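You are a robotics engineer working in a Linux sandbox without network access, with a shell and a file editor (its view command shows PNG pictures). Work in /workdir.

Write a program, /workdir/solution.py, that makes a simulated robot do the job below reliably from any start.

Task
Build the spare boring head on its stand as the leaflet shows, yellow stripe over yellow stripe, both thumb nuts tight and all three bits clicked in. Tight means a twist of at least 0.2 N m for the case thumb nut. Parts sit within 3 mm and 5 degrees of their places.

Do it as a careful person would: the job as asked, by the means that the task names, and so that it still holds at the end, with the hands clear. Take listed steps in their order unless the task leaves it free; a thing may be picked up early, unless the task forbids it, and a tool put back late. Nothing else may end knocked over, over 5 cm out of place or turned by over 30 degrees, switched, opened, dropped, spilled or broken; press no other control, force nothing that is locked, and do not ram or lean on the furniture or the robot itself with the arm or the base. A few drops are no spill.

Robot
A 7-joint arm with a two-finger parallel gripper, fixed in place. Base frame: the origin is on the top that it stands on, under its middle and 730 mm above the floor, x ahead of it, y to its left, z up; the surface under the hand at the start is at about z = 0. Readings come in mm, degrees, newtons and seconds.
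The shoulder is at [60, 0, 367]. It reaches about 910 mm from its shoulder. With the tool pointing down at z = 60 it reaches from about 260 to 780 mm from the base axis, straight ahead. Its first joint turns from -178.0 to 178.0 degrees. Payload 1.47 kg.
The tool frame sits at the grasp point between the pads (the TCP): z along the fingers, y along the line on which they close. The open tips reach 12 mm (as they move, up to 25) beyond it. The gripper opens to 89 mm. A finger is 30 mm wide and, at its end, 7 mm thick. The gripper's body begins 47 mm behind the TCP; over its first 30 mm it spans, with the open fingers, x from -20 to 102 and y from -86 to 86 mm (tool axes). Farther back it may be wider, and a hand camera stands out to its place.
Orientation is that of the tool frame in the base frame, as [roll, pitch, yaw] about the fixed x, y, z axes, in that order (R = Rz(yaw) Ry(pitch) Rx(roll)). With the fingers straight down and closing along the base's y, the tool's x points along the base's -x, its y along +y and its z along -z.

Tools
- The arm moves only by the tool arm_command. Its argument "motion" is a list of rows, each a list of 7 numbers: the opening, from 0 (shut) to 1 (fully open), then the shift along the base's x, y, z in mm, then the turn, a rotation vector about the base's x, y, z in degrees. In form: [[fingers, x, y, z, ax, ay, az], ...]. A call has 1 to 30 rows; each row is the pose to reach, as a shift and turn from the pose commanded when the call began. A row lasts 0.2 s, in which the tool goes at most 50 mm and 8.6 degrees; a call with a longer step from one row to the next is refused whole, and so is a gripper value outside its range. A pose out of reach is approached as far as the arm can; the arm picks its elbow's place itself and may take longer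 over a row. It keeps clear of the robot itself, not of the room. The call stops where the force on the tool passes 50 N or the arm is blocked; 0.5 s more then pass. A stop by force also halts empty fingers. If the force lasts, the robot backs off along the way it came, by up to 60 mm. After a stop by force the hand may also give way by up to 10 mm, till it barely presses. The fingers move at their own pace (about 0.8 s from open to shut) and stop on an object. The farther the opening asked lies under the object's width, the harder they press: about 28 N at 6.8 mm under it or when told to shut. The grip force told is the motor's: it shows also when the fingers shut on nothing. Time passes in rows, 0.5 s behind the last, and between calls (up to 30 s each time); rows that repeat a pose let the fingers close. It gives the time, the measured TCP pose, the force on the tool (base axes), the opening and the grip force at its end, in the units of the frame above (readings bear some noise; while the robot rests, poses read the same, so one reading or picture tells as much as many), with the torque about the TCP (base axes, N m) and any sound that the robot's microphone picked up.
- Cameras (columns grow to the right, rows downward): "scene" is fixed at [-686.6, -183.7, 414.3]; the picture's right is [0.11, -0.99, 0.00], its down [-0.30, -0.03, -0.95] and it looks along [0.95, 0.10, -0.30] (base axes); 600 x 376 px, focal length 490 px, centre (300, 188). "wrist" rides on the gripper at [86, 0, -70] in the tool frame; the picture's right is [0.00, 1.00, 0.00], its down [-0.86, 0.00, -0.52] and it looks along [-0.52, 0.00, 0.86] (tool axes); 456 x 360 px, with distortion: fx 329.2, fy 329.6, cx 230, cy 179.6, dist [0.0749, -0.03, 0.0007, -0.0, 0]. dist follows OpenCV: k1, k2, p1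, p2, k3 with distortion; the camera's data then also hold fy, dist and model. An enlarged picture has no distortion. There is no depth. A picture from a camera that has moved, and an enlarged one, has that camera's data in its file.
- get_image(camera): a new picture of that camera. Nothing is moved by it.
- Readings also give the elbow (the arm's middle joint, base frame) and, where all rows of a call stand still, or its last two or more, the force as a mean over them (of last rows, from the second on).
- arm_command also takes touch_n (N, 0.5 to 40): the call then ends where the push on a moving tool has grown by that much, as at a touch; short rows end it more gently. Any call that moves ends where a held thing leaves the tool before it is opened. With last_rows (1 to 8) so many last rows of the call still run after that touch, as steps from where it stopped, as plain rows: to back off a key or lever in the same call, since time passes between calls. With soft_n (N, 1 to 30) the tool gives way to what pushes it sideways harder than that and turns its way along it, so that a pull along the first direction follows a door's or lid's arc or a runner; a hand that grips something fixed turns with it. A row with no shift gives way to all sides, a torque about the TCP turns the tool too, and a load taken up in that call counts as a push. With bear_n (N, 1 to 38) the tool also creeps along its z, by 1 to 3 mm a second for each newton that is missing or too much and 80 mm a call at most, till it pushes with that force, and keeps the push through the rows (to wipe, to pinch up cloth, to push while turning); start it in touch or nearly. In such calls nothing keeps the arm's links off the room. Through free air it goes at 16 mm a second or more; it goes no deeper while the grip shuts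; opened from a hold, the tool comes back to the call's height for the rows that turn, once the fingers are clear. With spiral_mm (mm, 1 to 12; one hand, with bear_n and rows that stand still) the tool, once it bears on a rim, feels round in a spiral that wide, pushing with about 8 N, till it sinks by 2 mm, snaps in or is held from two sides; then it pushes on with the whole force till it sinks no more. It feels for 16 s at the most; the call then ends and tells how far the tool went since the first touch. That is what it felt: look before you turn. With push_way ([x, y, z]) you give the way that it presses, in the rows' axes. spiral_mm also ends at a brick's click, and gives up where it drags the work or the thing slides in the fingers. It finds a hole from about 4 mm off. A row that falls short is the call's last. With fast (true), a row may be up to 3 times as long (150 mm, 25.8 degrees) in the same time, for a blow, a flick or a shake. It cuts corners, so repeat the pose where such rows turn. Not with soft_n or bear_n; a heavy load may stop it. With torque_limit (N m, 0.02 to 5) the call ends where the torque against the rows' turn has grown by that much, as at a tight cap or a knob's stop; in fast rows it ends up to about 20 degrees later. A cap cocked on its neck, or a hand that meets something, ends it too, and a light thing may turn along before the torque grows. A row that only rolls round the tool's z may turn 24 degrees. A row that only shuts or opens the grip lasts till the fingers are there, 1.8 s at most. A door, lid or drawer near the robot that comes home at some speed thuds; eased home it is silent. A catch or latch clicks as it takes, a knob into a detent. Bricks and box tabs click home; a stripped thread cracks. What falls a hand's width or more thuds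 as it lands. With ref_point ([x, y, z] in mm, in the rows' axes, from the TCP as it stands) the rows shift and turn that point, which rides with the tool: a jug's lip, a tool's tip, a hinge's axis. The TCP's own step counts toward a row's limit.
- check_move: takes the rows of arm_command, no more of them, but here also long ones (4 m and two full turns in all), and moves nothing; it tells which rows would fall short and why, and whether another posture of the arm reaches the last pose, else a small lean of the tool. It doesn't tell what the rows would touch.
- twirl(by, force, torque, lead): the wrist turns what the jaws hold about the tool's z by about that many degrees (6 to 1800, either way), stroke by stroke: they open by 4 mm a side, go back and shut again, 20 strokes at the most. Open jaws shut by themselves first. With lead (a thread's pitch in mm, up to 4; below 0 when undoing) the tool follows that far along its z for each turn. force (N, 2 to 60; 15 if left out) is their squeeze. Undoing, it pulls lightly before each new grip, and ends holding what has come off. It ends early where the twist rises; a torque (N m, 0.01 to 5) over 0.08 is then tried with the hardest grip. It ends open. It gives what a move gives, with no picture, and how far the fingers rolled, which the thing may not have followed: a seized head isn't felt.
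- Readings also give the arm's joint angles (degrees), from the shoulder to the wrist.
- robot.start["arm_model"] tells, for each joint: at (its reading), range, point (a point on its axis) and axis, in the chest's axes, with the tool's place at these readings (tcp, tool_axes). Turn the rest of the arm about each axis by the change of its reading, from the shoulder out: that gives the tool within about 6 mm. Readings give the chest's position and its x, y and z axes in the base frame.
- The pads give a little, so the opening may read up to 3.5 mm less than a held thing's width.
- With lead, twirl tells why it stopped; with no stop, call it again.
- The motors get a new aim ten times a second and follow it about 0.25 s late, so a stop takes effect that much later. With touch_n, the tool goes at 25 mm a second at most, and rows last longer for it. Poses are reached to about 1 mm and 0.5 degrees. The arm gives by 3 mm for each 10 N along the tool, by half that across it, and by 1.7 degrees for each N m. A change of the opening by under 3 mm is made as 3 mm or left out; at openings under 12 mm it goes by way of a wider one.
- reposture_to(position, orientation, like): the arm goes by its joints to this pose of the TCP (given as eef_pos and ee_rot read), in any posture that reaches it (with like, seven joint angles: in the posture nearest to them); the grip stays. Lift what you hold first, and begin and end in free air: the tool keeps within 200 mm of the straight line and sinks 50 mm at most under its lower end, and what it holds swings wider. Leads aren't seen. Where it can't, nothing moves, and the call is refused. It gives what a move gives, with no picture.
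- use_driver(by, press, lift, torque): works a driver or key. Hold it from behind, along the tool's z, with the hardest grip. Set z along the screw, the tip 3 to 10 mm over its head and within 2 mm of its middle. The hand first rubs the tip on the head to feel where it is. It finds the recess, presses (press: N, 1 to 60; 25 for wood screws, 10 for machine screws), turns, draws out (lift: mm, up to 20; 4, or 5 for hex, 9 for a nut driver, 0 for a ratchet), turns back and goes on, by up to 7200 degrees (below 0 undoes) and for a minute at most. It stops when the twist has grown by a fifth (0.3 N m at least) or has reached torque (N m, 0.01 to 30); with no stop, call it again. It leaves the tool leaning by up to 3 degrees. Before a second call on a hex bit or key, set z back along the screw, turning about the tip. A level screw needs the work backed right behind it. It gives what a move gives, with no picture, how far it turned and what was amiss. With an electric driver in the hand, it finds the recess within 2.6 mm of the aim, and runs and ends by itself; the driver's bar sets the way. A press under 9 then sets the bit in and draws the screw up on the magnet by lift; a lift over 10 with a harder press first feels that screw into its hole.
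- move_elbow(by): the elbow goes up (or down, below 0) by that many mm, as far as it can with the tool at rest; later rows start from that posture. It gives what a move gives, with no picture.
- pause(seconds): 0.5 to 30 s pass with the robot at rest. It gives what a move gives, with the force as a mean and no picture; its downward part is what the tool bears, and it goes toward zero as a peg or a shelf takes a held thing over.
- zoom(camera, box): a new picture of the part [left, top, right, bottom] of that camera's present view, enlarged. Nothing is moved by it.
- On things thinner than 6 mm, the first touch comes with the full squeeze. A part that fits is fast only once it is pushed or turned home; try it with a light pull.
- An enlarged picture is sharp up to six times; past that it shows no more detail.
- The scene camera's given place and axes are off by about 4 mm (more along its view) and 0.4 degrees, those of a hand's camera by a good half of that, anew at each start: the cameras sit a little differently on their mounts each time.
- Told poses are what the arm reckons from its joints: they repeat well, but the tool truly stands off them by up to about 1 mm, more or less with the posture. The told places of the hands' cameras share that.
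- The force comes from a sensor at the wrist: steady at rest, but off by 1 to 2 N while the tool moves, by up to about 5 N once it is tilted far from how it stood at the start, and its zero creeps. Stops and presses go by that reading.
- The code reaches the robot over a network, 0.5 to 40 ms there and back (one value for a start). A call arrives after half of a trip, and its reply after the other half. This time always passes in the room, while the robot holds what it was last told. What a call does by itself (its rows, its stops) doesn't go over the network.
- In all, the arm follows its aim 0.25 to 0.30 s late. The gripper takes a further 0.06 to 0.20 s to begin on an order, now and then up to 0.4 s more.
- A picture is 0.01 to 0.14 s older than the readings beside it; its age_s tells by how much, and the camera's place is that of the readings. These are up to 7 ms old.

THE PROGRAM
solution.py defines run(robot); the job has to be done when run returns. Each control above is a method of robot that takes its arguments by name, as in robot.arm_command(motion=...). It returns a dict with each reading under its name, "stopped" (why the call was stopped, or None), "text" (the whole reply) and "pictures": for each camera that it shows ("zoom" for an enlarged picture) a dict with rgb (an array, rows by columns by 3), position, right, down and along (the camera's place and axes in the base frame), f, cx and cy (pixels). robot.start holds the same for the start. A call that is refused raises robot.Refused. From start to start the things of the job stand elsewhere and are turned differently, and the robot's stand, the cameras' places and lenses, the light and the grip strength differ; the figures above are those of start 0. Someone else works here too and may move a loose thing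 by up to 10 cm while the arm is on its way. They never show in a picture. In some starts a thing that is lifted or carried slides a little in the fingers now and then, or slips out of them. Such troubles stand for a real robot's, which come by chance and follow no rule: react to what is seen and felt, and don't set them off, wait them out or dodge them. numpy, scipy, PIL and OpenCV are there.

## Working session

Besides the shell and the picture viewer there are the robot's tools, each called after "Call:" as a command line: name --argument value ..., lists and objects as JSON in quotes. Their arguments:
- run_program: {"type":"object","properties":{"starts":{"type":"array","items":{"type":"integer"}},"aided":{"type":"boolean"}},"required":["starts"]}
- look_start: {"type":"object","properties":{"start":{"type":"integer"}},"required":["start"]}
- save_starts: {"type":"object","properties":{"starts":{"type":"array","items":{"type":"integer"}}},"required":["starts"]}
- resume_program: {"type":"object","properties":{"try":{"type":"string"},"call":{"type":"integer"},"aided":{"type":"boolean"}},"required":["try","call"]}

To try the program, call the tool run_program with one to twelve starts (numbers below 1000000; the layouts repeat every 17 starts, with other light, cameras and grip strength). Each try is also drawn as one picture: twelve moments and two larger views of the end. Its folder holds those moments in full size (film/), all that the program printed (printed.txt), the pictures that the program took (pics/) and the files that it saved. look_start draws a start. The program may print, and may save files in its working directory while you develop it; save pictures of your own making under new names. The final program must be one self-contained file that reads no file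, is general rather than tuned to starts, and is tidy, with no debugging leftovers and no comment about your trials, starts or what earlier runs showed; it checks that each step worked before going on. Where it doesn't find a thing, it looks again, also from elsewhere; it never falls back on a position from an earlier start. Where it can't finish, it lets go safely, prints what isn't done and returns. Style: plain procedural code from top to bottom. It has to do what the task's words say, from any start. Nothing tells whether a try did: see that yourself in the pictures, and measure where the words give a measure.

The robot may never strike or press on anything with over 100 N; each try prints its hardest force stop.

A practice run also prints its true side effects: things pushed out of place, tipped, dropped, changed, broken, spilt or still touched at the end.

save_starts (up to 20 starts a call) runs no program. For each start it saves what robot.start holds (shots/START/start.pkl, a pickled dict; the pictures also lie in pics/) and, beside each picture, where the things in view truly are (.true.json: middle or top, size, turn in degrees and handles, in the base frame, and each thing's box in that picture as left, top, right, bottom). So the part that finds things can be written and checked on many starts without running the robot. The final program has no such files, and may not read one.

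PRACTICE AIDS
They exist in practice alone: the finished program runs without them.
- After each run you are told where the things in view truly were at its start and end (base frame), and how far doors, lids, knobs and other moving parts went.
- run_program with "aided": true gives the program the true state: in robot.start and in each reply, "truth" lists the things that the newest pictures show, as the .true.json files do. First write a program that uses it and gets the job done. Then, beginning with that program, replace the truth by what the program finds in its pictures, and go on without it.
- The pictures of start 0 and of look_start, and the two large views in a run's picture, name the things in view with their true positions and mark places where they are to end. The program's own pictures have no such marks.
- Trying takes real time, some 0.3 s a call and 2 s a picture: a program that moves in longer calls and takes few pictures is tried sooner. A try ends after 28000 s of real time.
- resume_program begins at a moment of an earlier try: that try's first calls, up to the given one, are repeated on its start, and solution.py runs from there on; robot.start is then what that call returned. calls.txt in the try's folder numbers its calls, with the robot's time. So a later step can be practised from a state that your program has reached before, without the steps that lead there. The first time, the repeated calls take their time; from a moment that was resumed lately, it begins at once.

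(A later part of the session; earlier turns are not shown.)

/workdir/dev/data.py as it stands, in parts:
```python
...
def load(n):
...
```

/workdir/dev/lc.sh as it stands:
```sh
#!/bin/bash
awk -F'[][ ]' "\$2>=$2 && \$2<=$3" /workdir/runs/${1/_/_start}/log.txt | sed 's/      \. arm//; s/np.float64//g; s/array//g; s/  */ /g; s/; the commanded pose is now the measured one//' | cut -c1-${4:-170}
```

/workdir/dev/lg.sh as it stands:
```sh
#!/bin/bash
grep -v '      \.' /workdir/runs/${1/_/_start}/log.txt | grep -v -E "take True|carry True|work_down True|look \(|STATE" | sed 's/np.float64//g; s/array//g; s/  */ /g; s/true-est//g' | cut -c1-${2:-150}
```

```bash
cd /workdir && grep -n -i -E "force|stopp" runs/051_start219/log.txt | sed 's/  */ /g' | cut -c1-260 | head; dev/lg.sh 051_216 130 | grep -v -E "hold True|inspect True|FILLED" | uniq -c -f2 | cut -c4-150
```

```text
95:[220 244s] . arm {'bear_n': 15.0, 'spiral_mm': 4.0} [190.4, -194.3, 90.0] F [ 0.2 -0.3 0.5] Mz 0.02 w 8.0 the tool went since the first touch: [0.7, -0.3, -6.0] stopped in row 3: it sank and bears again, or is held from two sides; the commanded pose is now 
296:[411 503s] . arm [101.0, -247.0, 134.1] F [ 6.3 3. -11.1] Mz 0.0 w 0.0 stopped in row 2: the force on the tool passed its limit at 55 N (the readings are from after the stop); the commanded pose is now the measured one
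302:[416 514s] . arm [101.6, -245.5, 133.3] F [ 6.4 4.7 -9.8] Mz -0.01 w 0.0 stopped in row 3: the force on the tool passed its limit at 51 N (the readings are from after the stop); the commanded pose is now the measured one
309:[422 526s] . arm [101.9, -245.2, 132.4] F [ 7.4 3.2 -11.8] Mz 0.01 w 0.0 stopped in row 3: the force on the tool passed its limit at 55 N (the readings are from after the stop); the commanded pose is now the measured one
316:[428 538s] . arm [102.4, -244.7, 131.7] F [ 5.3 7.5 -6.5] Mz -0.04 w 0.0 stopped in row 3: the force on the tool passed its limit at 52 N (the readings are from after the stop); the commanded pose is now the measured one
880:[921 1248s] . arm {'torque_limit': 0.15} [195.2, -169.5, 126.9] F [-2. -0.6 1.4] Mz -0.21 w 25.3 stopped in row 8: the torque grew by the amount asked; the commanded pose is now the measured one
885:[926 1255s] . arm {'torque_limit': 0.32} [195.8, -169.1, 127.5] F [-1. 0. 0.2] Mz -0.13 w 25.3 stopped in row 3: the torque grew by the amount asked; the commanded pose is now the measured one
890:[931 1260s] . arm {'torque_limit': 0.32} [195.7, -169.1, 127.4] F [-0.2 0. 0. ] Mz -0.15 w 25.3 stopped in row 3: the torque grew by the amount asked; the commanded pose is now the measured one
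981:[1016 1393s] . arm {'torque_limit': 0.15} [99.2, -266.4, 126.5] F [ 0.5 -0.1 0.6] Mz -0.19 w 25.3 stopped in row 5: the torque grew by the amount asked; the commanded pose is now the measured one
986:[1021 1399s] . arm {'torque_limit': 0.32} [98.8, -265.7, 127.3] F [-0.5 0.6 0.4] Mz -0.03 w 25.3 stopped in row 6: the torque grew by the amount asked; the commanded pose is now the measured one
   1 [85 44s] calibrate True
   1 [86 46s] travel FAILED [-268.4 88. 325. ]
   1 [192 214s] BENCH [-0.1 -0.4 -0.1 0. 0.1 -0. ] stand [258.2 399.3 0. ] 90.1 0.78 None 16 [('cup', (0.58)), ('pin', (0.55)), ('pin',
   1 [192 214s] plan ('pin', ([211.6, 510.2, 9.5]), 65, ([-95. , 14. , 19. , 4.2]), False, (23.8))
   1 [211 272s] plan ('pin', ([395., 0., 4.]), 90, ([-50., 14., -5., -4.]), True, (22.8))
   3 [216 291s] REFUSED reposture_to it found no way there; nothing moved
   1 [219 292s] travel FAILED [335.3 0. 82.9]
   1 [219 292s] take False
   1 [219 292s] plan ('pin', ([395., 0., 4.]), 90, ([-85., 14., 0., 2.]), False, (12.5))
   1 [238 344s] plan ('pin', ([500., 0., 4.]), 90, ([-40. , 14. , -6. , -5.5]), True, (18.4))
   1 [352 507s] work_down False
   1 [353 508s] travel FAILED [375.6 -0. 78.4]
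   1 [359 524s] put_aside [500.7 -0.1 12. ]
   1 [367 535s] look_for True
   1 [374 551s] height None 0.21 SEAT 
   1 [374 551s] look_for False
   1 [374 551s] plan ('pin', ([501.1, -0.6, 3.9]), 91, ([-95., 14., 0., 2.]), False, (13.5))
   1 [395 614s] plan ('pin', ([-28.6, 502.3, 4. ]), 90, ([-35. , 14. , -7. , -5.5]), True, (20.6))
   1 [407 646s] REFUSED reposture_to it found no way there; nothing moved
   1 [469 717s] height 6.7 0.85 SEAT  [-0.1 0.7 7. ] tilt 1 vs 0.0
   1 [494 748s] press -0.2586398650021522
   1 [494 748s] plan ('nut', ([210.1, 539.8, 8.8]), 0, ([ 0., 12., 0., 6.]), False, (3.0))
   1 [514 808s] plan ('pin', ([229.6, 510.1, 4.1]), 89, ([270., 14., -11., 3.]), False, (24.5))
   1 [535 858s] plan ('pin', ([535., 0., 4.]), 90, ([-35. , 14. , -7. , -5.5]), True, (20.7))
   1 [606 951s] height 6.7 0.89 SEAT  [-0.3 0.7 7. ] tilt 178 vs 0.0
   1 [627 979s] press -0.45863986500215503
   1 [627 979s] plan ('bush', ([284.9, 732.2, 8.9]), 0, ([15. , 13.3, 0. , 7.2]), False, (8.4))
   1 [647 1015s] plan ('bush', ([281. , 534.7, 8.9]), 0, ([ 0. , 15.5, 0. , 4.5]), True, (4.4))
   1 [684 1061s] height 4.8 0.94 SEAT  [-0.2 0.7 6. ] tilt 0 vs 0.0
   1 [705 1087s] press -0.05863986500214935
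   1 [705 1087s] plan ('bush', ([535., 0., 9.]), 0, ([ 0. , 15.5, -4. , 4.5]), True, (5.7))
   1 [742 1136s] height 4.9 0.87 SEAT  [-0.2 0.7 6. ] tilt 0 vs 0.0
   1 [763 1162s] press 0.1413601349978535
   1 [763 1162s] plan ('bush', ([163.2, 722.1, 8.8]), 92, ([100. , 13.3, -9. , 4.2]), False, (18.7))
   1 [783 1223s] plan ('bush', ([535. , 0. , 9.5]), 90, ([-35. , 13.3, -6. , 2. ]), False, (15.8))
   1 [803 1261s] plan ('bush', ([-28.6, 502.3, 9. ]), 0, ([ 0. , 15.5, 0. , 4.5]), True, (4.5))
   1 [822 1288s] height -0.3 0.92 SEAT  [-0.2 0.7 -0. ] tilt 0 vs 0.0
   1 [839 1310s] press -0.05863986500214935
   1 [839 1310s] plan ('drive spindle', ([373. , 694.9, 33.7]), 0, ([10. , 50.5, 3. , 11.8]), True, (7.1))
   1 [858 1343s] height -2.1 0.86 SEAT  [-0.2 0.7 -1. ] tilt 0 vs 0.0
   1 [858 1343s] plan ('side spindle', ([105. , 709. , 29.5]), 0, ([ 0., 48., 0., 10.]), True, (3.9))
   1 [878 1371s] height -1.7 0.81 SEAT  [-0.2 0.7 -0.5] tilt 0 vs 0.0
   1 [878 1371s] plan ('side spindle', ([377.5, 486.4, 29.4]), 0, ([ 0., 48., 0., 10.]), True, (3.9))
   1 [897 1397s] height -1.8 0.74 SEAT  [-0.2 0.7 -0.5] tilt 0 vs 0.0
   1 [897 1397s] plan ('bearing', ([192. , 139.1, 6.1]), 0, ([0. , 8. , 0. , 4.5]), True, (7.0))
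   1 [927 1443s] wobbled to 98.0
   1 [935 1451s] height 23.1 0.88 SEAT  [-0.2 0.7 24. ] tilt 2 vs 0.0
   1 [963 1485s] press -1.4869075326117809
   1 [963 1485s] plan ('bearing', ([171.7, 198.1, 6. ]), 0, ([ 0. , 8. , -4. , 4.5]), True, (7.5))
   1 [995 1535s] wobbled to 97.4
   1 [1002 1542s] height 21.1 0.74 SEAT  [ 0.8 1.7 23. ] tilt 1 vs 0.0
   1 [1032 1578s] press -1.4869075326117809
   1 [1032 1578s] plan ('bearing', ([372. , 228.6, 6. ]), 0, ([0. , 8. , 0. , 4.5]), True, (4.9))
   1 [1062 1623s] wobbled to 97.5
   1 [1069 1630s] height 20.9 0.91 SEAT  [-0.2 1.7 22. ] tilt 0 vs 0.0
   1 [1099 1667s] press -1.286907532611778
   1 [1099 1667s] plan ('case', ([ 60.3, 264.2, 40. ]), 0, ([ 0., 32., 0., 12.]), True, (3.0))
   1 [1128 1707s] height 0.1 0.73 SEAT  [-0.2 0.7 0. ] tilt 0 vs 0.0 yaw -0.10
   1 [1128 1707s] plan ('nut', ([409.5, 433.7, 9.1]), 0, ([ 0., 12., 0., 6.]), True, (3.4))
   1 [1218 1843s] screw_down True
   1 [1219 1843s] height -0.1 0.79 SEAT  [-0.1 0.7 0. ] tilt 0 vs 0.0
   1 [1219 1843s] plan ('nut', ([395., 0., 9.]), 0, ([ 0., 12., 0., 6.]), True, (3.2))
   1 [1308 1980s] screw_down True
   1 [1309 1980s] height -0.6 0.71 SEAT  [-0.3 0.7 0. ] tilt 0 vs 0.0
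   1 [1309 1980s] plan ('drill', ([287.5, 186.2, 34. ]), 0, ([ 0., 30., -4., 5.]), True, (4.0))
   1 [1330 2011s] click_in 0.0
   1 [1330 2011s] plan ('drill', ([291.5, 240.2, 34. ]), 0, ([ 0., 30., 0., 5.]), True, (3.1))
   1 [1353 2044s] click_in 0.0
   1 [1353 2044s] plan ('cup bit', ([401. , 285.6, 11.1]), 72, ([-10. , 49.5, -3. , 11. ]), True, (10.1))
   1 [1364 2063s] REFUSED reposture_to it found no way there; nothing moved
   1 [1377 2082s] click_in 0.0
   1 [1378 2083s] END
```

```bash
cd /workdir && dev/lc.sh 051_219 398 434 200 | cut -c1-230; dev/lg.sh 051_219 130 | grep -v -E "hold True|inspect True|FILLED" | uniq -c -f2 | cut -c4-150
```

```text
[398 485s] height 3.8 0.89 SEAT true-est [ 0.1 -0. 4. ] tilt 6 vs 0.0
[399 485s] [126.6, -267.9, 189.2] F [0.2 0.1 0. ] Mz 0.01 w 0.0
[400 488s] . rep [380.5, -77.5, 450.0] F [ 0.1 0. -0.1] Mz 0.01 w 0.0 q [-14 -29 1 124 0 85 70] dq 1
[401 491s] . rep [150.9, -301.6, 335.2] F [ 0.4 0. -0.1] Mz 0.0 w 0.0 q [-15 -49 -42 145 -39 78 69] dq 1
[402 492s] . rep [100.9, -248.3, 135.2] F [-6.7 -3.5 12.3] Mz -0.09 w 0.0 q [-14 -71 -84 166 -80 73 70] dq 1
[403 494s] {'touch_n': 4.0} [101.1, -247.8, 135.1] F [ 5.8 5.7 -7.9] Mz -0.01 w 0.0 touch
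[404 495s] [101.2, -247.6, 135.0] F [4.8 3.6 0.8] Mz -0.02 w 0.0
[405 496s] [101.2, -247.5, 134.8] F [3.8 2.9 6.2] Mz -0.02 w 0.0
[406 497s] [101.3, -247.4, 134.8] F [ 1.4 4.4 12.4] Mz -0.07 w 0.0
[407 498s] [101.3, -247.2, 134.6] F [ 3.8 2.2 16.6] Mz -0.06 w 0.0
[408 500s] [101.3, -247.1, 134.5] F [ 1.4 3.6 23. ] Mz -0.07 w 0.0
[409 501s] [101.4, -246.8, 134.1] F [ 1.5 1.5 30.5] Mz -0.07 w 0.0
[410 502s] [101.4, -246.6, 133.9] F [ 1.1 0.3 35.8] Mz -0.07 w 0.0
[411 503s] [101.0, -247.0, 134.1] F [ 6.3 3. -11.1] Mz 0.0 w 0.0 stopped in row 2: the force on the tool passed its limit at 55 N (the readings are from after the stop)
[412 504s] {'bear_n': 24.0} [101.2, -245.9, 133.6] F [ 6.8 -0.4 11.4] Mz -0.01 w 0.0
[412 510s] wobbled to [101.2, -245.9, 133.6]
[413 510s] [101.3, -245.8, 133.5] F [ 3.5 2.4 20.4] Mz -0.05 w 0.0
[414 512s] [101.3, -245.6, 133.3] F [ 4.7 -0.3 24.7] Mz -0.05 w 0.0
[415 513s] [101.4, -245.5, 133.2] F [ 2.4 1.4 31.4] Mz -0.07 w 0.0
[416 514s] [101.6, -245.5, 133.3] F [ 6.4 4.7 -9.8] Mz -0.01 w 0.0 stopped in row 3: the force on the tool passed its limit at 51 N (the readings are from after the stop)
[417 515s] {'bear_n': 24.0} [102.0, -246.0, 133.0] F [ 4.3 14.3 12.5] Mz -0.1 w 0.0
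[417 521s] wobbled to [102.0, -246.0, 133.0]
[418 521s] [102.0, -245.8, 132.8] F [ 3.4 10.7 16.3] Mz -0.07 w 0.0
[419 522s] [102.0, -245.6, 132.6] F [ 3.1 6.8 20.5] Mz -0.07 w 0.0
[420 524s] [102.1, -245.5, 132.5] F [ 2.4 6.6 26. ] Mz -0.09 w 0.0
[421 525s] [102.0, -245.2, 132.3] F [ 3. 4. 30.5] Mz -0.06 w 0.0
[422 526s] [101.9, -245.2, 132.4] F [ 7.4 3.2 -11.8] Mz 0.01 w 0.0 stopped in row 3: the force on the tool passed its limit at 55 N (the readings are from after the stop)
[423 527s] {'bear_n': 24.0} [102.4, -245.5, 132.2] F [ 2.7 13.4 10.1] Mz -0.1 w 0.0
[423 534s] wobbled to [102.4, -245.5, 132.2]
[424 534s] [102.4, -245.2, 132.0] F [ 3.5 8.4 15.6] Mz -0.09 w 0.0
[425 535s] [102.4, -245.1, 131.8] F [ 2.6 7.7 21.6] Mz -0.08 w 0.0
[426 536s] [102.5, -245.0, 131.8] F [ 3.4 5.2 25.9] Mz -0.08 w 0.0
[427 537s] [102.5, -244.9, 131.6] F [ 3.2 4.8 31.5] Mz -0.08 w 0.0
[428 538s] [102.4, -244.7, 131.7] F [ 5.3 7.5 -6.5] Mz -0.04 w 0.0 stopped in row 3: the force on the tool passed its limit at 52 N (the readings are from after the stop)
[429 539s] [104.3, -249.7, 143.9] F [ 6.9 3.5 -12.7] Mz 0.0 w 0.0
[430 540s] [104.7, -247.2, 139.9] F [ 6.8 3.4 -12.7] Mz 0.0 w 0.0
[431 541s] [105.8, -244.1, 135.5] F [ 6.9 3.5 -12.6] Mz 0.0 w 0.0
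[432 542s] [106.9, -242.0, 131.4] F [ 6.9 3.5 -12.6] Mz 0.0 w 0.0
[433 544s] [107.2, -239.9, 127.6] F [ 7. 3.6 -12.8] Mz 0.0 w 0.0
[434 545s] [108.2, -237.1, 123.2] F [ 6.8 3.5 -12.6] Mz 0.01 w 0.0
   3 [90 62s] REFUSED reposture_to it found no way there; nothing moved
   1 [94 64s] travel FAILED [ 147.2 -216.9 165. ]
   1 [94 64s] calibrate True
   1 [202 207s] BENCH [ 1.7 1. 1.7 -0.1 -0.1 0.1] stand [ 146.8 -217.1 0. ] 44.97 0.78 None 16 [('sid', (0.57)), ('bea', (0.59))]
   1 [202 207s] plan ('pin', ([ 299.8, -273.4, 13.9]), 0, ([ 0., 23., 4., 6.]), True, (5.7))
   1 [232 261s] height 2.1 0.82 SEAT  [ 0.4 -0.7 5. ] tilt 1 vs 0.0
   1 [247 280s] press -0.3586398650021181
   1 [247 280s] plan ('pin', ([456.7, -25.4, 13.9]), 0, ([ 0., 23., 4., 6.]), True, (5.5))
   1 [362 422s] height 9.2 0.67 SEAT  [1.1 3. 8. ] tilt 18 vs 0.0
   1 [376 447s] wobbled to [102.5, -244.8, 103.1]
   1 [379 456s] wobbled to [102.0, -246.0, 102.1]
   1 [382 465s] wobbled to [102.7, -246.7, 99.8]
   1 [390 474s] press 3.2413601349978762
   1 [398 485s] height 3.8 0.89 SEAT  [ 0.1 -0. 4. ] tilt 6 vs 0.0
   1 [412 510s] wobbled to [101.2, -245.9, 133.6]
   1 [417 521s] wobbled to [102.0, -246.0, 133.0]
   1 [423 534s] wobbled to [102.4, -245.5, 132.2]
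   1 [435 547s] press 35.441360134997865
   1 [436 547s] height 9.7 0.75 SEAT  [ 0.1 -0. 4. ] tilt 6 vs 0.0
   1 [453 573s] press -0.3586398650021181
   1 [453 573s] plan ('bush', ([273.3, 95.5, 8.8]), 0, ([ 0. , 15.5, 0. , 4.5]), True, (6.7))
   1 [485 616s] height 5.4 0.91 SEAT  [ 0.1 -0.7 5. ] tilt 0 vs 0.0
   1 [499 634s] press 0.041360134997844966
   1 [499 634s] plan ('bush', ([347.3, 135.7, 8.8]), 0, ([ 0. , 15.5, -4. , 4.5]), True, (7.2))
   1 [530 674s] height 3.4 0.92 SEAT  [ 0.4 -0.9 4. ] tilt 0 vs 0.0
   1 [543 692s] press -0.05863986500214935
   1 [543 692s] plan ('bush', ([366.1, -58.2, 8.7]), 0, ([ 0. , 15.5, 0. , 4.5]), True, (5.6))
   1 [561 719s] height -0.8 0.87 SEAT  [ 0.3 -0. -0. ] tilt 0 vs 0.0
   1 [573 736s] press 0.041360134997844966
   1 [573 736s] plan ('drive spindle', ([490.5, -81.5, 33.8]), 0, ([ 0., 57., 0., 10.]), True, (3.0))
   1 [594 768s] height -0.1 0.78 SEAT  [ 0.1 0.3 -1. ] tilt 0 vs 0.0
   1 [594 768s] plan ('side spindle', ([ 290.4, -113.6, 29.1]), 0, ([ 0., 48., -4., 10.]), True, (6.0))
   1 [614 799s] height -1.4 0.83 SEAT  [ 0.4 0.1 -0.5] tilt 0 vs 0.0
   1 [614 799s] plan ('side spindle', ([358.1, 18.5, 43. ]), 0, ([ 0., 48., -4., 10.]), True, (5.0))
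   1 [640 837s] height -1.1 0.82 SEAT  [ 0.3 -0. -0.5] tilt 0 vs 0.0
   1 [640 837s] plan ('bearing', ([ 64.8, -355.3, 6. ]), 0, ([0. , 8. , 0. , 4.5]), True, (5.6))
   1 [667 881s] wobbled to 97.2
   1 [673 887s] height 22.2 0.74 SEAT  [ 0.1 -0.7 22. ] tilt 2 vs 0.0
   1 [698 918s] press -1.3869075326117724
   1 [698 918s] plan ('bearing', ([ 61.9, -536.2, 5.9]), 0, ([0. , 8. , 0. , 4.5]), True, (6.1))
   1 [732 970s] wobbled to 90.0
   1 [736 973s] height 12.7 0.64 SEAT  [ 0.4 0.1 14. ] tilt 0 vs 0.0
   1 [755 1000s] press -5.086907532611761
   1 [756 1000s] height -1.3 0.85 SEAT  [ 0.4 0.1 -1. ] tilt 1 vs 0.0
   1 [756 1000s] plan ('bearing', ([ 266.7, -168.6, 6. ]), 0, ([ 0. , 8. , -4. , 4.5]), True, (6.1))
   1 [784 1046s] wobbled to 95.1
   1 [790 1052s] height 19.4 0.58 SEAT  [ 0.3 -0. 20. ] tilt 1 vs 0.0
   1 [813 1082s] press -1.7869075326117638
   1 [813 1082s] plan ('case', ([ -53.9, -284.9, 40. ]), 0, ([ 0., 32., 0., 12.]), True, (4.1))
   1 [843 1124s] height 0.2 0.59 SEAT  [ 0.2 -0.9 0. ] tilt 0 vs 0.0 yaw 0.03
   1 [843 1124s] plan ('nut', ([318. , 213.9, 8.9]), 0, ([ 0., 12., 0., 6.]), True, (4.6))
   1 [933 1264s] screw_down True
   1 [934 1264s] height 0.2 0.86 SEAT  [ 0.1 -0.9 0. ] tilt 0 vs 0.0
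   1 [934 1264s] plan ('nut', ([ 376.8, -135. , 8.7]), 0, ([ 0., 12., 0., 6.]), True, (3.2))
   1 [1028 1410s] screw_down True
   1 [1029 1410s] height 0.0 0.76 SEAT  [ 0.3 -0.8 0. ] tilt 0 vs 0.0
   1 [1029 1410s] plan ('drill', ([ -23.1, -429.9, 34. ]), 0, ([ 0., 30., 0., 5.]), True, (4.0))
   1 [1051 1443s] click_in 0.0
   1 [1051 1443s] plan ('drill', ([ 23.8, -402.5, 34.2]), 0, ([ 0., 30., 0., 5.]), True, (3.2))
   1 [1070 1473s] click_in 0.0
   1 [1070 1473s] plan ('cup bit', ([ 121.3, -386.6, 12.7]), 75, ([-45. , 49.5, 0. , 9.5]), True, (12.7))
   1 [1090 1509s] click_in 0.0
   3 [1091 1509s] REFUSED reposture_to it found no way there; nothing moved
   1 [1097 1516s] END
```

```bash
cd /workdir && dev/lc.sh 051_219 256 362 200 | sed 's/Mz [-0-9.]* //; s/stopped in row//' | cut -c1-170 | awk 'NR<=45 || NR>95'
```

```text
[256 292s] {'touch_n': 22.0} [452.1, -25.3, 63.7] F [-0.1 0.3 -0.4] w 8.0
[257 294s] [452.1, -25.3, 92.6] F [-0.1 0.2 -0.3] w 8.0
[257 296s] take True
[258 296s] . rep [280.8, -242.3, 244.7] F [ 0. 0.2 -0.3] w 8.0 q [-12 -28 -32 155 -30 49 33] dq 1
[259 298s] . rep [103.1, -239.5, 197.6] F [-0.1 0.2 -0.1] w 8.0 q [-17 -76 -67 165 -64 82 67] dq 3
[260 300s] . rep [103.3, -239.6, 127.2] F [-0.1 0.2 -0.3] w 8.0 q [-14 -71 -86 167 -81 72 70] dq 1
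[261 302s] hold True 0.56 5 fit-nom [0.9 6.5 1.8] 18.9 NOM true-est [-0.7 -1.8 0.1] tilt 1 vs 0.0 NOW true-est [-1. -3.8 -0.9] tilt 1 vs 18.9
[262 302s] [104.6, -232.7, 116.1] F [ 0. 0. -0.5] w 8.0
[263 303s] {'touch_n': 5.0} [104.3, -233.2, 97.0] F [0.2 0.2 0. ] w 8.0
[263 305s] carry True
[264 305s] {'touch_n': 4.0} [104.5, -233.2, 93.9] F [-0.3 0.6 1.6] w 8.0 touch
[265 306s] [104.4, -233.1, 93.8] F [ 0.3 -1. 6. ] w 8.0
[266 308s] [104.2, -232.5, 97.7] F [ 0. 0.1 -0.2] w 8.0
[267 308s] [106.6, -233.2, 97.4] F [0. 0.1 0. ] w 8.0
[268 309s] {'touch_n': 3.0} [106.9, -233.2, 93.6] F [0. 0.5 0.8] w 8.0 touch
[269 311s] [106.8, -233.0, 93.4] F [-0.2 -0.4 6.5] w 8.0
[270 312s] [106.4, -231.8, 97.5] F [-0.2 0.3 0. ] w 8.0
[271 313s] [105.6, -231.1, 97.5] F [-0.1 0. 0.2] w 8.0
[272 314s] {'touch_n': 3.0} [105.2, -231.7, 93.5] F [0.2 0.5 0.7] w 8.0 touch
[273 316s] [105.6, -230.6, 93.2] F [-0.5 0.4 4.1] w 8.0
[274 317s] [105.6, -230.5, 93.2] F [-1.1 1. 7.6] w 8.0
[275 318s] [105.5, -230.2, 97.3] F [ 0. 0.1 -0.1] w 8.0
[276 319s] [103.6, -231.3, 97.2] F [0.1 0.1 0.1] w 8.0
[277 320s] {'touch_n': 3.0} [103.3, -231.4, 93.3] F [-0.1 0.5 0.8] w 8.0 touch
[278 322s] [103.3, -231.3, 93.2] F [ 0. -0.7 6.4] w 8.0
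[279 323s] [103.1, -230.6, 97.8] F [ 0. 0.2 -0.2] w 8.0
[280 323s] [102.3, -233.3, 97.7] F [ 0. 0. -0.1] w 8.0
[281 324s] {'touch_n': 3.0} [102.5, -233.2, 93.6] F [0. 0.2 0.6] w 8.0 touch
[282 326s] [102.3, -233.0, 93.5] F [ 0. -0.9 6.3] w 8.0
[283 327s] [101.4, -232.0, 97.4] F [-0.1 0.2 -0.1] w 8.0
[284 328s] [103.4, -234.7, 97.4] F [ 0. 0.3 -0.1] w 8.0
[285 329s] {'touch_n': 3.0} [103.6, -234.5, 93.4] F [-0.1 0.4 0.7] w 8.0 touch
[286 331s] [103.5, -234.5, 93.3] F [ 0.3 -0.5 6.2] w 8.0
[287 332s] [102.9, -233.5, 97.4] F [-0.1 0. 0. ] w 8.0
[288 333s] [105.3, -235.1, 97.7] F [0. 0.2 0.2] w 8.0
[289 334s] {'touch_n': 3.0} [105.1, -235.2, 93.6] F [-0.1 0.5 0.9] w 8.0 touch
[290 336s] [105.2, -235.0, 93.5] F [-0.7 -0.9 6.2] w 8.0
[291 337s] [104.9, -233.9, 97.5] F [ 0. 0.2 -0.2] w 8.0
[292 337s] [107.9, -233.1, 97.2] F [0. 0.1 0.1] w 8.0
[293 338s] {'touch_n': 3.0} [108.1, -233.1, 93.5] F [0. 0.1 0.2] w 8.0 touch
[294 340s] [108.0, -233.0, 93.4] F [ 0.1 -0.4 5.9] w 8.0
[295 341s] [107.8, -232.0, 97.3] F [ 0. 0.2 -0.1] w 8.0
[296 342s] [108.1, -230.9, 97.2] F [0.1 0.1 0. ] w 8.0
[297 343s] {'touch_n': 3.0} [108.1, -231.0, 93.4] F [-0.1 0.2 0.3] w 8.0 touch
[298 345s] [108.0, -230.8, 93.3] F [ 0. -0.3 6.2] w 8.0
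[349 405s] [105.7, -227.4, 88.9] F [ 0.2 5. -0.2] w 8.0
[350 406s] [105.7, -227.3, 88.9] F [ 0.3 3.1 -1.6] w 8.0
[351 408s] [105.6, -227.2, 88.9] F [ 2.3 0.8 -2.8] w 8.0
[352 409s] [105.7, -227.1, 88.8] F [0.3 0.5 0.3] w 8.0
[353 410s] {'touch_n': 4.0} [105.7, -227.1, 88.7] F [0.3 0.1 0. ] w 8.0 touch
[354 411s] [105.6, -226.9, 88.6] F [ 0.3 -0.6 6.7] w 8.0
[355 412s] [105.4, -226.6, 88.4] F [ 0.6 -2.1 13.1] w 8.0
[356 413s] [105.4, -226.5, 88.3] F [-1.2 -2.1 16.9] w 8.0
[357 414s] [105.5, -227.1, 88.6] F [0. 2.7 2. ] w 8.0
[358 415s] [105.7, -227.3, 89.1] F [-0.9 2.9 -0.9] w 8.0
[359 417s] [105.6, -227.2, 89.0] F [0. 0.7 0.2] w 8.0
[359 418s] work_down True
[360 418s] [105.6, -227.2, 89.0] F [0.1 0.1 0.2] w 13.7
[361 419s] [107.7, -212.6, 132.0] F [-0.2 0. 0.1] w 13.7
[362 422s] height 9.2 0.67 SEAT true-est [1.1 3. 8. ] tilt 18 vs 0.0
```

```bash
cd /workdir && cat src/g_grasp.py
```

```text
# ---------------------------------------------------------------- choosing how to hold a thing
# A grip is (lean, height, side, depth): the fingers lean by that much against the thing's axis and take it at a
# height on it, which then lies side mm off the pads' middle and depth mm behind their tips.
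# With a lean of ENDWISE, either way, they take it by its two ends instead.
# HOLDS gives each thing's width, the stretch of that width, and the heights and depths of its straight grips.

HOLDS = {"pin": (8.0, (1.5, 26.5), [(23, 6)]),
         "bush": (19.0, (9.0, 17.6), [(15.5, 4.5)]),
         "drive spindle": (15.0, (34.0, 67.0), [(57, 10), (62, 6)]),
         "side spindle": (15.0, (25.0, 58.0), [(48, 10), (53, 6)]),
         "bearing": (21.0, (0.5, 11.5), [(8.0, 4.5)]),
         "case": (48.0, (22.0, 40.0), [(32, 12)]),
         "nut": (26.0, (5.0, 18.0), [(12, 6), (15, 4.5)]),
         "drill": (10.0, (12.0, 32.0), [(30, 5)]),
         "cup bit": (35.0, (45.0, 54.0), [(49.5, 6)])}
SPINS = np.arange(0.0, 360.0, 7.5)
ENDWISE = 270
LEANS = [0, 180] + [sign * lean for lean in [*range(10, 176, 5), ENDWISE] for sign in (1, -1)]
HOVER = 70.0


def width_of(kind, grip):
    return SHAPES[kind]["length"] if abs(grip[0]) == ENDWISE else HOLDS[kind][0]


def tool_poses(item, grip, spins):
    """Where the tool stands when it holds a thing with a grip, for each spin about the thing's axis. The case can only
    be taken at 0 or 180 degrees; what a spin differs from these is a roll about its length."""
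    lean, height, side, depth = grip
    rolls = wrap(2 * np.asarray(spins)) / 2 * (item["kind"] == "case")
    rot = item["rot"] @ turn(np.outer(rolls, [1, 0, 0])) @ turn(np.outer(spins - rolls, UP))
    rot = rot @ (turn([lean, 0.0, 0.0]) if abs(lean) == ENDWISE else pointing_down(0.0, lean))
    return along(item, height) - rot @ [side, 0.0, fingertip(width_of(item["kind"], grip)) - depth], rot


@functools.lru_cache(maxsize=None)
def grips_for(kind, lean):
    """The grips of a kind of thing at a lean, and what each costs: the less of it the pads cover, the more."""
    width, (low, high), straight = HOLDS[kind]
    if lean == 0:
        rows = [(rank + abs(side) / 5, 0, height, side, depth) for rank, (height, depth) in enumerate(straight)
                for side in (0, 4, -4, 8, -8, 11, -11)]
        return np.array(rows, float)[:, 1:], np.array(rows)[:, 0]
    if abs(lean) == ENDWISE:
        grips = np.array([(lean, SHAPES[kind]["length"] / 2, side, depth) for side in (0, 4, -4, 8, -8, 11, -11)
                          for depth in (3.0, 7.5) if kind in ("pin", "bush", "bearing", "nut")]).reshape(-1, 4)
        return grips, 16 + np.abs(grips[:, 2]) / 5 - grips[:, 3] / 3
    side, depth = (part.ravel() for part in np.meshgrid(np.arange(-26.0, 26.1, 1.0), np.arange(-10.0, 12.1, 0.75)))
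    cosine, sine, _ = heading(lean)
    line = np.linspace(low - high, high - low, 60) / 2
    x, back = side[:, None] + line * sine, depth[:, None] + line * cosine
    inside = np.clip((np.minimum(15 - np.abs(x), back) - 3.0 * (kind == "cup bit")) / 3.0, 0, 1)
    covered = inside.mean(axis=1) * (high - low)
    keep = (covered > 2.2) & (inside.max(axis=1) > 0.6)
    if "spindle" in kind:
        gear = np.array([(across, (low - high) / 2 - down) for across in np.linspace(-12.6, 12.6, 7) for down in (0, 11)])
        gear = gear @ [[cosine, -sine], [sine, cosine]]
        keep &= np.maximum(np.abs(side[:, None] + gear[:, 0]) - 15, -depth[:, None] - gear[:, 1]).min(axis=1) > 2.0
    grips = np.c_[np.full(len(side), lean), np.full(len(side), (low + high) / 2), side, depth]
    slight = 16 / np.maximum(covered, 0.1) + 10 * (1 - inside.max(axis=1))
    return grips[keep], (2.5 + abs(lean) / 14 + slight + np.abs(side) / 12)[keep]


def spins_of(item):
    if item["kind"] == "case":
        return np.add.outer([0.0, 180.0], [0.0] if "travel" in item else np.arange(-18.0, 19.0, 6.0)).ravel()
    return np.array(item.get("spins", SPINS))


def upright_enough(rot):
    return (rot[:, 2, 2] < -0.42) & (np.abs(rot[:, 2, 1]) < 0.55)


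def tip_heights(item, grips):
    """How high above the thing's lowest point the fingertips can stay with each of these grips of one lean."""
    rot = tool_poses(item, grips[0], spins_of(item))[1]
    x, y, z = rot[upright_enough(rot), 2].T
    tips = np.outer(grips[:, 3], z) - np.outer(grips[:, 2], x) - 15 * np.abs(x) - (width_of(item["kind"], grips[0]) / 2 + 10) * np.abs(y)
    return tips.max(axis=1, initial=-np.inf) + item["pos"][2] + grips[:, 1] * item["rot"][2, 2] - underside(item)


def rate_poses(p, rot, widths, solids, ways, least):
    """What each pose of the tool costs; infinite where the hand or the arm has no room, there or at the end of one
    of the ways (steps in the base frame) that lead off from it. A top that the fingers come down on may be nearer
    to them than a side."""
    costs = np.full(len(p), np.inf)
    rows = np.flatnonzero(upright_enough(rot))
    ways = [np.broadcast_to(way, p.shape) for way in ways]
    if len(rows):
        room = tool_gap(p[rows], rot[rows], hand_balls(max(widths)), solids, 15.0)
        rows, room = rows[room > 0], room[room > 0]
    fingers, gaps = np.vstack([finger_points(width) for width in widths]), np.full(len(rows), 8.0)
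    for step in [0 * p] + [length * unit(way) for way in ways for length in (6.0, 16.0, 35.0)]:
        if len(rows):
            gaps = np.minimum(gaps, tool_gap((p + step)[rows] + 1.5 * UP, rot[rows], fingers, solids[:-1], 8.0))
            keep = (gaps > least) & ((p[rows, 2:] + rot[rows, 2] @ fingers[:, :3].T).min(axis=1) > 0.3)
            rows, room, gaps = rows[keep], room[keep], gaps[keep]
    if len(rows):
        q, good = postures(p[rows], rot[rows], solids, [way[rows] for way in ways])
        room = np.minimum(room, arm_gap(q, solids, 15.0))
        for way in ways:
            good &= tool_gap(p[rows] + way[rows], rot[rows], hand_balls(max(widths), True), solids) > 0
        strain = np.maximum(np.abs(q[:, 6]) - 120, 0) / 40 + np.abs(q[:, 4]) / 90 + np.abs(q[:, 6]) / 400
        tight = 9 / (gaps + 1.2 - least) + 6 / (np.maximum(room, 0) + 2)
        tight += 2 * (8.0 - tool_gap(p[rows], rot[rows], hand_balls(max(widths)), [ROBOT_PLATE], 8.0))
        costs[rows] = np.where(good & (room > 0), tight + strain + 15 * np.abs(rot[rows, 2, 1]), np.inf)
    return costs


def rate_taking(item, grip, solids, least):
    """The least cost of taking a thing with a grip, with the spin and the opening for it, and whether there is room
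    to lift it straight up."""
    spins, width = spins_of(item), width_of(item["kind"], grip)
    p, rot = tool_poses(item, grip, spins)
    for extra, spare, lifts in ((0, 10.0, True), (2, 5.0, True), (4, 7.0, False))[:2 if item.get("sunk") else 3]:
        costs = rate_poses(p, rot, [width, width + spare], solids, [-HOVER * rot[:, :, 2]] + [50 * UP] * lifts, least)
        if np.isfinite(costs.min()):
            break
    return costs.min() + extra, dict(take=spins[costs.argmin()], opening=width + spare, lifts=lifts)


def rate_placing(goal, grip, solids):
    """The least cost of setting a thing at a goal with a grip, with the spin for it."""
    spins, width = spins_of(goal), width_of(goal["kind"], grip)
    p, rot = tool_poses(goal, grip, spins)
    costs = rate_poses(p, rot, [width, width + 5.0], solids, [-45 * rot[:, :, 2], (goal["travel"] + 30) * UP], 1.2)
    return costs.min(), spins[costs.argmin()]


def choices(item, goals, leans):
    """Promising grips with their goals, cheapest first. A goal's "drop" is how far above it the thing may be let go."""
    found = []
    for lean in leans:
        grips, costs = grips_for(item["kind"], lean)
        if not len(grips):
            continue
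        free = (tip_heights(item, grips) > 0.6) | item.get("sunk", False)
        for goal in goals:
            drops = np.maximum(goal.get("tips", 0.8) - tip_heights(goal, grips), 0)
            total = np.where(free & (drops <= goal["drop"]), costs + 5 * drops / max(goal["drop"], 1), np.inf)
            total[(grips[:, 2] != 0) & ("spins" in goal)] = np.inf
            for _ in range(14):
                k = total.argmin()
                if np.isfinite(total[k]):
                    found.append((total[k], grips[k], dict(goal, pos=goal["pos"] + drops[k] * UP)))
                total[np.linalg.norm((grips - grips[k]) * [0, 1, 1, 0.6], axis=1) < 3.0] = np.inf
    return sorted(found, key=lambda choice: choice[0])


def plan_move(item, goals, leans, least):
    """The best way to take a thing and set it at one of the goals, or None."""
    solids, best, takings = obstacles(item), None, {}
    for cost, grip, goal in choices(item, goals, leans):
        if best and cost + 3.2 > best["cost"]:
            break
        if grip.tobytes() not in takings:
            takings[grip.tobytes()] = rate_taking(item, grip, solids, least)
        taking, how = takings[grip.tobytes()]
        if cost + taking + 1.5 < (best["cost"] if best else np.inf):
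            placing, put = rate_placing(goal, grip, solids)
            if cost + taking + placing < (best["cost"] if best else np.inf):
                best = dict(how, cost=cost + taking + placing, item=item, grip=grip, goal=goal, put=put)
    return best


def free_spots(item, count=4):
    """Places on the bench with much room round them, in easy reach."""
    spots = np.array([COLUMN + r * heading(a) for r in range(300, 600, 35) for a in range(-100, 101, 5)])
    solids = obstacles(item)[:-1]
    room = np.min([gap_to(solid, spots + height * UP) for solid in solids for height in (10, 120)], axis=0)
    merit = np.minimum(room, 150) - 0.15 * np.abs(np.linalg.norm(spots - COLUMN, axis=1) - 430)
    merit -= 0.02 * np.linalg.norm(spots - W["stand"]["pos"], axis=1) + 1000 * ~on_bench(spots, 90.0)
    chosen = []
    for _ in range(count):
        chosen.append(spots[merit.argmax()])
        merit[np.linalg.norm(spots - chosen[-1], axis=1) < 80] -= 1000
    return chosen


def bench_goals(item, tilt):
    """Poses on free parts of the bench in which a thing could be set down with its axis at a tilt."""
    kind, spots = item["kind"], free_spots(item)
    if kind == "case":
        return [dict(thing(kind, spot, about_z(bearing_of(spot - COLUMN))), travel=0.0, drop=0.0) for spot in spots]
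    drop = 12.0 if tilt % 180 else 5.0 if kind in ("bush", "nut", "bearing") else 0.0
    return [dict(resting(kind, tilt, bearing_of(spot - COLUMN) + yaw, spot), travel=0.0, drop=drop)
            for yaw in ((180, 135, -135, 90, -90) if tilt % 180 else (0,)) for spot in spots]


def plan_forward(item, seat, least):
    """Into its seat if that can be done, be it only a little way; else upright onto the bench for a better grip."""
    kind = item["kind"]
    plan = plan_move(item, [seat], [0] if kind in ("bearing", "nut", "bush") else LEANS, least)
    if not plan and kind in ("pin", "drill"):
        short = seat["travel"] - (4.5 if kind == "pin" else 8.0)
        started = dict(seat, pos=seat["pos"] + short * UP, travel=seat["travel"] - short, tips=-2.0)
        plan = plan_move(item, [started], LEANS, least)
    if not plan and kind != "cup bit":
        plan = plan_move(item, bench_goals(item, 0.0), LEANS, least)
    return plan


def plan_next_move(item, seat, least):
    """Forward if that can be done; else onto its side where it can go on from, or upside down into the open."""
    plan = plan_forward(item, seat, least)
    if not plan and item["kind"] in SHAPES:
        goals = (goal for goal in bench_goals(item, SHAPES[item["kind"]]["lies"]) if plan_forward(goal, seat, 1.2))
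        plan = plan_move(item, list(itertools.islice(goals, 3)), LEANS, least)
    if not plan and item["rot"][2, 2] < -0.99:
        plan = plan_move(item, bench_goals(item, 180.0), LEANS, least)
    return plan


def outline_of(part):
    points = np.vstack([ring(r, h, 12)[0] for h, r in SHAPES[part["kind"]]["outside"]])
    return part["pos"] + points @ part["rot"].T


def shoving_poses(part, way):
    """Poses in which the shut fingers stand low down and just behind a part, to shove it along a way, with their costs."""
    outline, ahead, across = outline_of(part), unit(way), np.cross(UP, unit(way))
    poses = []
    for yaw, tilt in itertools.product(range(0, 360, 45), (0, 25, -25, 45, -45)):
        rot = pointing_down(bearing_of(way) + yaw, tilt)
        fingers = finger_points(0.0)[:, :3] @ rot.T
        height = underside(part) + 2.0 - fingers[:, 2].min()
        front = (fingers[fingers[:, 2] + height < outline[:, 2].max() + 3.0] @ ahead).max()
        face = fingers[fingers[:, 2] < fingers[:, 2].min() + 4.0] @ across
        p = ((outline @ ahead).min() - front - 3.0) * ahead + (middle(part) @ across - face.mean()) * across + height * UP
        poses += [(p + aside * across, rot, abs(tilt) / 15 + abs(aside) / 3 + yaw % 90 / 6)
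                  for aside in range(-12, 13, 3) if abs(aside) < np.ptp(face) / 2 - 2]
    return [np.array(rows) for rows in zip(*poses)]


def plan_shove(part, seat, least):
    """A level stroke of the shut fingers that shoves a hemmed-in part towards the open, or None."""
    if seat["kind"] not in SHAPES or part.get("sunk"):
        return None
    solids, outline = obstacles(part), outline_of(part) + 1.5 * UP
    ways = np.array([length * heading(angle) for length in (0, 40, 70, 110) for angle in range(0, 360, 15)])
    room = np.min([gap_to(solid, middle(part) + ways + height * UP) for solid in solids[:-1] for height in (0, 70)], axis=0)
    jam = np.max([-gap_to(solid, outline + share * ways[:, None]).min(axis=1) for solid in solids
                  for share in np.linspace(0.1, 1, 10)], axis=0)
    merit = np.minimum(room, 70) - 0.1 * np.linalg.norm(ways, axis=1) - 4 * np.maximum(jam, 0)
    useful = (room > room[0] + 8) & (jam < max(jam[0], 0) + 2.5) & on_bench(middle(part) + ways, 70.0)
    for way in ways[useful][np.argsort(-merit[useful])]:
        p, rot, costs = shoving_poses(part, way)
        back = -HOVER * rot[:, :, 2]
        costs = costs + rate_poses(p, rot, [0.0], solids, [back, way / 2 + 5 * UP, way + 5 * UP, way + back], least)
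        for share in np.linspace(0.3, 1.0, 8):
            rows = np.flatnonzero(np.isfinite(costs))
            costs[rows[tool_gap(p[rows] + share * way + 1.5 * UP, rot[rows], finger_points(0.0), solids[:-1]) < least]] = np.inf
        if np.isfinite(costs.min()):
            return dict(item=part, pose=(p[costs.argmin()], rot[costs.argmin()]), way=way)
    return None
```

```bash
cd /workdir && grep -h "hold " runs/04[6-9]*/log.txt runs/05*/log.txt | awk '{print}' | grep -v " 1 fit-nom" | sed 's/true-est//g; s/  */ /g' | cut -c1-150; python3 -c "
import cv2,pickle,numpy as np
p,v,me,pose,tr=pickle.load(open('runs/051_start219/hold_261.pkl','rb'))
a=cv2.imread('runs/051_start219/v0261_hold.jpg')
cv2.imwrite('pics/m.png',cv2.resize(np.hstack([v['rgb'][...,::-1],a]),None,fx=1.5,fy=1.5))
"; sed -n '/^def close_view/,/^def /p;/^def match/,/^def /p' src/*.py
```

```text
[180 179s] hold True 0.59 5 fit-nom [-2.4 -1.4 1.5] 8.0 NOM [ 0.6 -0.7 -0.4] tilt 1 vs 0.1 NOW [ 0.6 -0.7 -0.4] tilt 1 vs 0.1
[1171 1684s] hold True 0.6 5 fit-nom [ 0.3 -0.6 2.4] 3.7 NOM [0.1 0.6 0.9] tilt 1 vs 0.2 NOW [0.1 0.6 0.9] tilt 1 vs 0.2
[1307 1897s] hold True 0.65 5 fit-nom [ 2. -0.2 -0.3] 4.0 NOM [ 1.1 -0.3 0.1] tilt 1 vs 0.1 NOW [ 1.1 -0.3 0.1] tilt 1 vs 0.1
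[190 190s] hold True 0.57 5 fit-nom [0.1 0. 0.7] 0.1 NOM [-0.1 -0.2 -0.5] tilt 1 vs 0.2 NOW [-0.1 -0.2 -0.5] tilt 1 vs 0.2
[597 779s] hold True 0.83 5 fit-nom [ 0.3 -0. 2.8] 2.4 NOM [-0.4 0.2 3.1] tilt 0 vs 0.0 NOW [-0.4 0.2 0.3] tilt 0 vs 2.4
[938 1261s] hold True 0.61 5 fit-nom [-7.3 5.4 -4.2] 19.0 NOM [-0.6 0.8 -0.6] tilt 1 vs 0.2 NOW [-0.6 0.8 -0.6] tilt 1 vs 0.2
[962 1299s] hold True 0.44 5 fit-nom [-9.4 -1.3 2.3] 13.1 NOM [ 1. -0.1 -1. ] tilt 4 vs 0.0 NOW [ 1. -0.1 -1. ] tilt 4 vs 0.0
[476 681s] hold True 0.61 5 fit-nom [-6.7 6.8 1.4] 18.9 NOM [-0.5 -0.1 0.4] tilt 176 vs 0.2 NOW [-0.5 -0.1 0.4] tilt 176 vs 0.2
[653 848s] hold True 0.82 5 fit-nom [-0.2 0.1 -3.1] 0.0 NOM [-0.5 -0.3 -2.3] tilt 0 vs 0.0 yaw -0.10 NOW [-0.2 -0.3 0.8] tilt 0 vs 0.0 yaw -0.10
[822 1126s] hold True 0.58 5 fit-nom [ 0.3 -0.6 -1.3] 3.9 NOM [ 1.6 -2.6 0.1] tilt 180 vs 0.2 NOW [ 1.6 -2.6 1.4] tilt 180 vs 0.4
[1060 1375s] hold True 0.61 5 fit-nom [-2. -3.5 -4.9] 8.1 NOM [-0.1 -0.1 -0.7] tilt 1 vs 0.2 NOW [-0.1 -0.1 -0.7] tilt 1 vs 0.2
[1108 1451s] hold True 0.53 5 fit-nom [-0. -6.1 0.6] 7.6 NOM [ 0.1 -7.4 -1.9] tilt 3 vs 0.1 NOW [ 0.1 -5.1 -2.3] tilt 3 vs 7.6
[281 341s] hold True 0.64 5 fit-nom [-0.4 -0.2 -2.2] 0.7 NOM [ 0.3 -0.3 -1.4] tilt 1 vs 0.3 NOW [ 0.3 -0.3 -1.4] tilt 1 vs 0.3
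[863 1273s] hold True 0.59 5 fit-nom [13. 3.5 1.9] 19.0 NOM [4. 1.8 0.5] tilt 22 vs 0.7 NOW [0.3 0.8 0.3] tilt 22 vs 19.7
[426 553s] hold True 0.59 5 fit-nom [-0. -0. -0.3] 0.1 NOM [-0.3 0.4 0. ] tilt 1 vs 0.0 NOW [-0.3 0.4 0. ] tilt 1 vs 0.0
[849 1181s] hold True 0.61 5 fit-nom [ 0.3 -0.6 1.6] 4.4 NOM [0.6 0.3 0.2] tilt 0 vs 0.1 NOW [0.6 0.3 0.2] tilt 0 vs 0.1
[997 1422s] hold True 0.6 5 fit-nom [-0.2 -0. 1. ] 0.4 NOM [1.6 1. 2. ] tilt 0 vs 0.0 NOW [1.6 1. 2. ] tilt 0 vs 0.0
[761 1028s] hold True 0.63 5 fit-nom [-2.4 -3.2 -4.8] 8.3 NOM [-0.6 -0.3 -0.4] tilt 1 vs 0.1 NOW [-0.6 -0.3 -0.4] tilt 1 vs 0.1
[802 1098s] hold True 0.44 5 fit-nom [ 0.9 -6.8 1.6] 8.5 NOM [-0.6 -1.1 -0.3] tilt 1 vs 0.1 NOW [-0.6 -1.1 -0.3] tilt 1 vs 0.1
[1030 1550s] hold True 0.64 5 fit-nom [ 0.1 -0. 1.9] 0.4 NOM [2. 0.3 1.8] tilt 0 vs 0.2 NOW [ 2. 0.3 -0.1] tilt 0 vs 0.3
[1335 1955s] hold True 0.58 5 fit-nom [-0.8 -0. -3.1] 4.0 NOM [-0.3 -0.1 -0.8] tilt 97 vs 97.5 NOW [-0.3 -0.1 -0.8] tilt 97 vs 97.5
[1357 1989s] hold True 0.5 5 fit-nom [6.7 1.8 1.3] 8.1 NOM [-0.5 -0.1 0.5] tilt 0 vs 0.2 NOW [-0.5 -0.1 0.5] tilt 0 vs 0.2
[1601 2295s] hold True 0.45 5 fit-nom [-15.3 -4.2 4.2] 18.9 NOM [-0.5 0. 0.4] tilt 1 vs 0.3 NOW [-0.5 0. 0.4] tilt 1 vs 0.3
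[436 538s] hold True 0.56 5 fit-nom [-0.2 -0.1 -0.7] 0.2 NOM [-0.3 -0.8 0.8] tilt 0 vs 0.1 NOW [-0.3 -0.8 0.8] tilt 0 vs 0.1
[906 1240s] hold True 0.59 5 fit-nom [1.7 0. 2.3] 3.5 NOM [ 0.2 0.4 -0.1] tilt 1 vs 0.0 NOW [ 0.2 0.4 -0.1] tilt 1 vs 0.0
[928 1275s] hold True 0.61 5 fit-nom [-0.2 0. 0.1] 0.3 NOM [ 0.9 -0.3 0. ] tilt 1 vs 0.0 NOW [ 0.9 -0.3 0. ] tilt 1 vs 0.0
[956 1326s] hold True 0.34 5 fit-nom [-0. 0. 0.8] 0.0 NOM [-1.5 -1.4 1.9] tilt 1 vs 0.2 NOW [-1.5 -1.4 1.9] tilt 1 vs 0.2
[575 810s] hold True 0.6 5 fit-nom [-0.1 0.1 0.4] 0.3 NOM [-1. 1.5 0.4] tilt 1 vs 0.2 NOW [-1. 1.5 0.4] tilt 1 vs 0.2
[1052 1513s] hold True 0.65 5 fit-nom [-0. 0. -1.] 0.1 NOM [ 0.2 1.1 -0.9] tilt 0 vs 0.2 NOW [ 0.2 1.1 -0.9] tilt 0 vs 0.2
[1146 1591s] hold True 0.63 5 fit-nom [-2. 3.4 1.1] 8.0 NOM [ 33.7 -33.2 -49. ] tilt 0 vs 0.1 NOW [ 33.7 -33.2 -49. ] tilt 0 vs 0.1
[1187 1658s] hold True 0.49 5 fit-nom [-0.2 0.2 1.9] 0.6 NOM [0.6 0.2 0. ] tilt 0 vs 0.0 NOW [0.6 0.2 0. ] tilt 0 vs 0.0
[1321 1998s] hold True 0.62 5 fit-nom [ 0. 0. -1.] 0.0 NOM [-0. 0.8 -0.4] tilt 0 vs 0.1 NOW [-0. 0.8 -0.4] tilt 0 vs 0.1
[1368 2069s] hold True 0.46 5 fit-nom [-0. 0. 0.3] 0.1 NOM [-0.3 1.8 1.4] tilt 0 vs 0.1 NOW [-0.3 1.8 1.4] tilt 0 vs 0.1
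[214 237s] hold True 0.54 5 fit-nom [-0.4 -1.3 0.1] 3.9 NOM [-0.3 -0.1 0.1] tilt 1 vs 0.1 NOW [-0.3 -0.1 0.1] tilt 1 vs 0.1
[261 302s] hold True 0.56 5 fit-nom [0.9 6.5 1.8] 18.9 NOM [-0.7 -1.8 0.1] tilt 1 vs 0.0 NOW [-1. -3.8 -0.9] tilt 1 vs 18.9
[585 756s] hold True 0.59 5 fit-nom [-0. -0.1 -0.3] 0.1 NOM [ 0.5 -0.6 0.5] tilt 0 vs 0.2 NOW [ 0.5 -0.6 0.5] tilt 0 vs 0.2
[652 857s] hold True 0.63 5 fit-nom [-0. -0. -1.3] 0.2 NOM [ 0. -0.5 -0. ] tilt 0 vs 0.2 NOW [ 0. -0.5 -0. ] tilt 0 vs 0.2
[1042 1430s] hold True 0.56 5 fit-nom [-8.9 2.3 2.7] 18.9 NOM [-0.1 -0.2 0.2] tilt 2 vs 0.0 NOW [-0.1 -0.2 0.2] tilt 2 vs 0.0
[1065 1465s] hold True 0.57 5 fit-nom [0. 0.1 0. ] 0.1 NOM [-0.3 -0.6 -0.8] tilt 1 vs 0.2 NOW [-0.3 -0.6 -0.8] tilt 1 vs 0.2
[1082 1497s] hold True 0.59 5 fit-nom [1.4 1.5 0.5] 2.0 NOM [-1.4 -0.7 -0.1] tilt 3 vs 0.2 NOW [-1.4 -0.7 -0.1] tilt 3 vs 0.2
def close_view(point, radius):
    """An enlarged view of all that lies within radius of a point."""
    p, rot = measured_pose()
    local = LENS_AXES @ (rot.T @ (point - p) - LENS_PLACE)
    centre = local[:2] / max(local[2], 1.0) * 335.0 + [230.0, 180.0]
    half = np.clip(335.0 * radius / max(local[2], 1.0), 30.0, 170.0) * np.array([456.0 / 360.0, 1.0])
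    centre = np.clip(centre, half, [456.0, 360.0] - half)
    tile = W["robot"].zoom(camera="wrist", box=np.r_[centre - half, centre + half].round().tolist())["pictures"]["zoom"]
    return make_view(tile["rgb"], tile, tile["f"], [tile["cx"], tile["cy"]], W["now"]["grip_width"])


def coarser(view, point):
def match(item, views):
    """The share of a thing's edges that the views show where they should be."""
    hits = [hit for view in views for hit in edge_hits(item, view)[2].tolist()]
    return sum(hits) / max(len(hits), 25)


def edge_maps(view):
```

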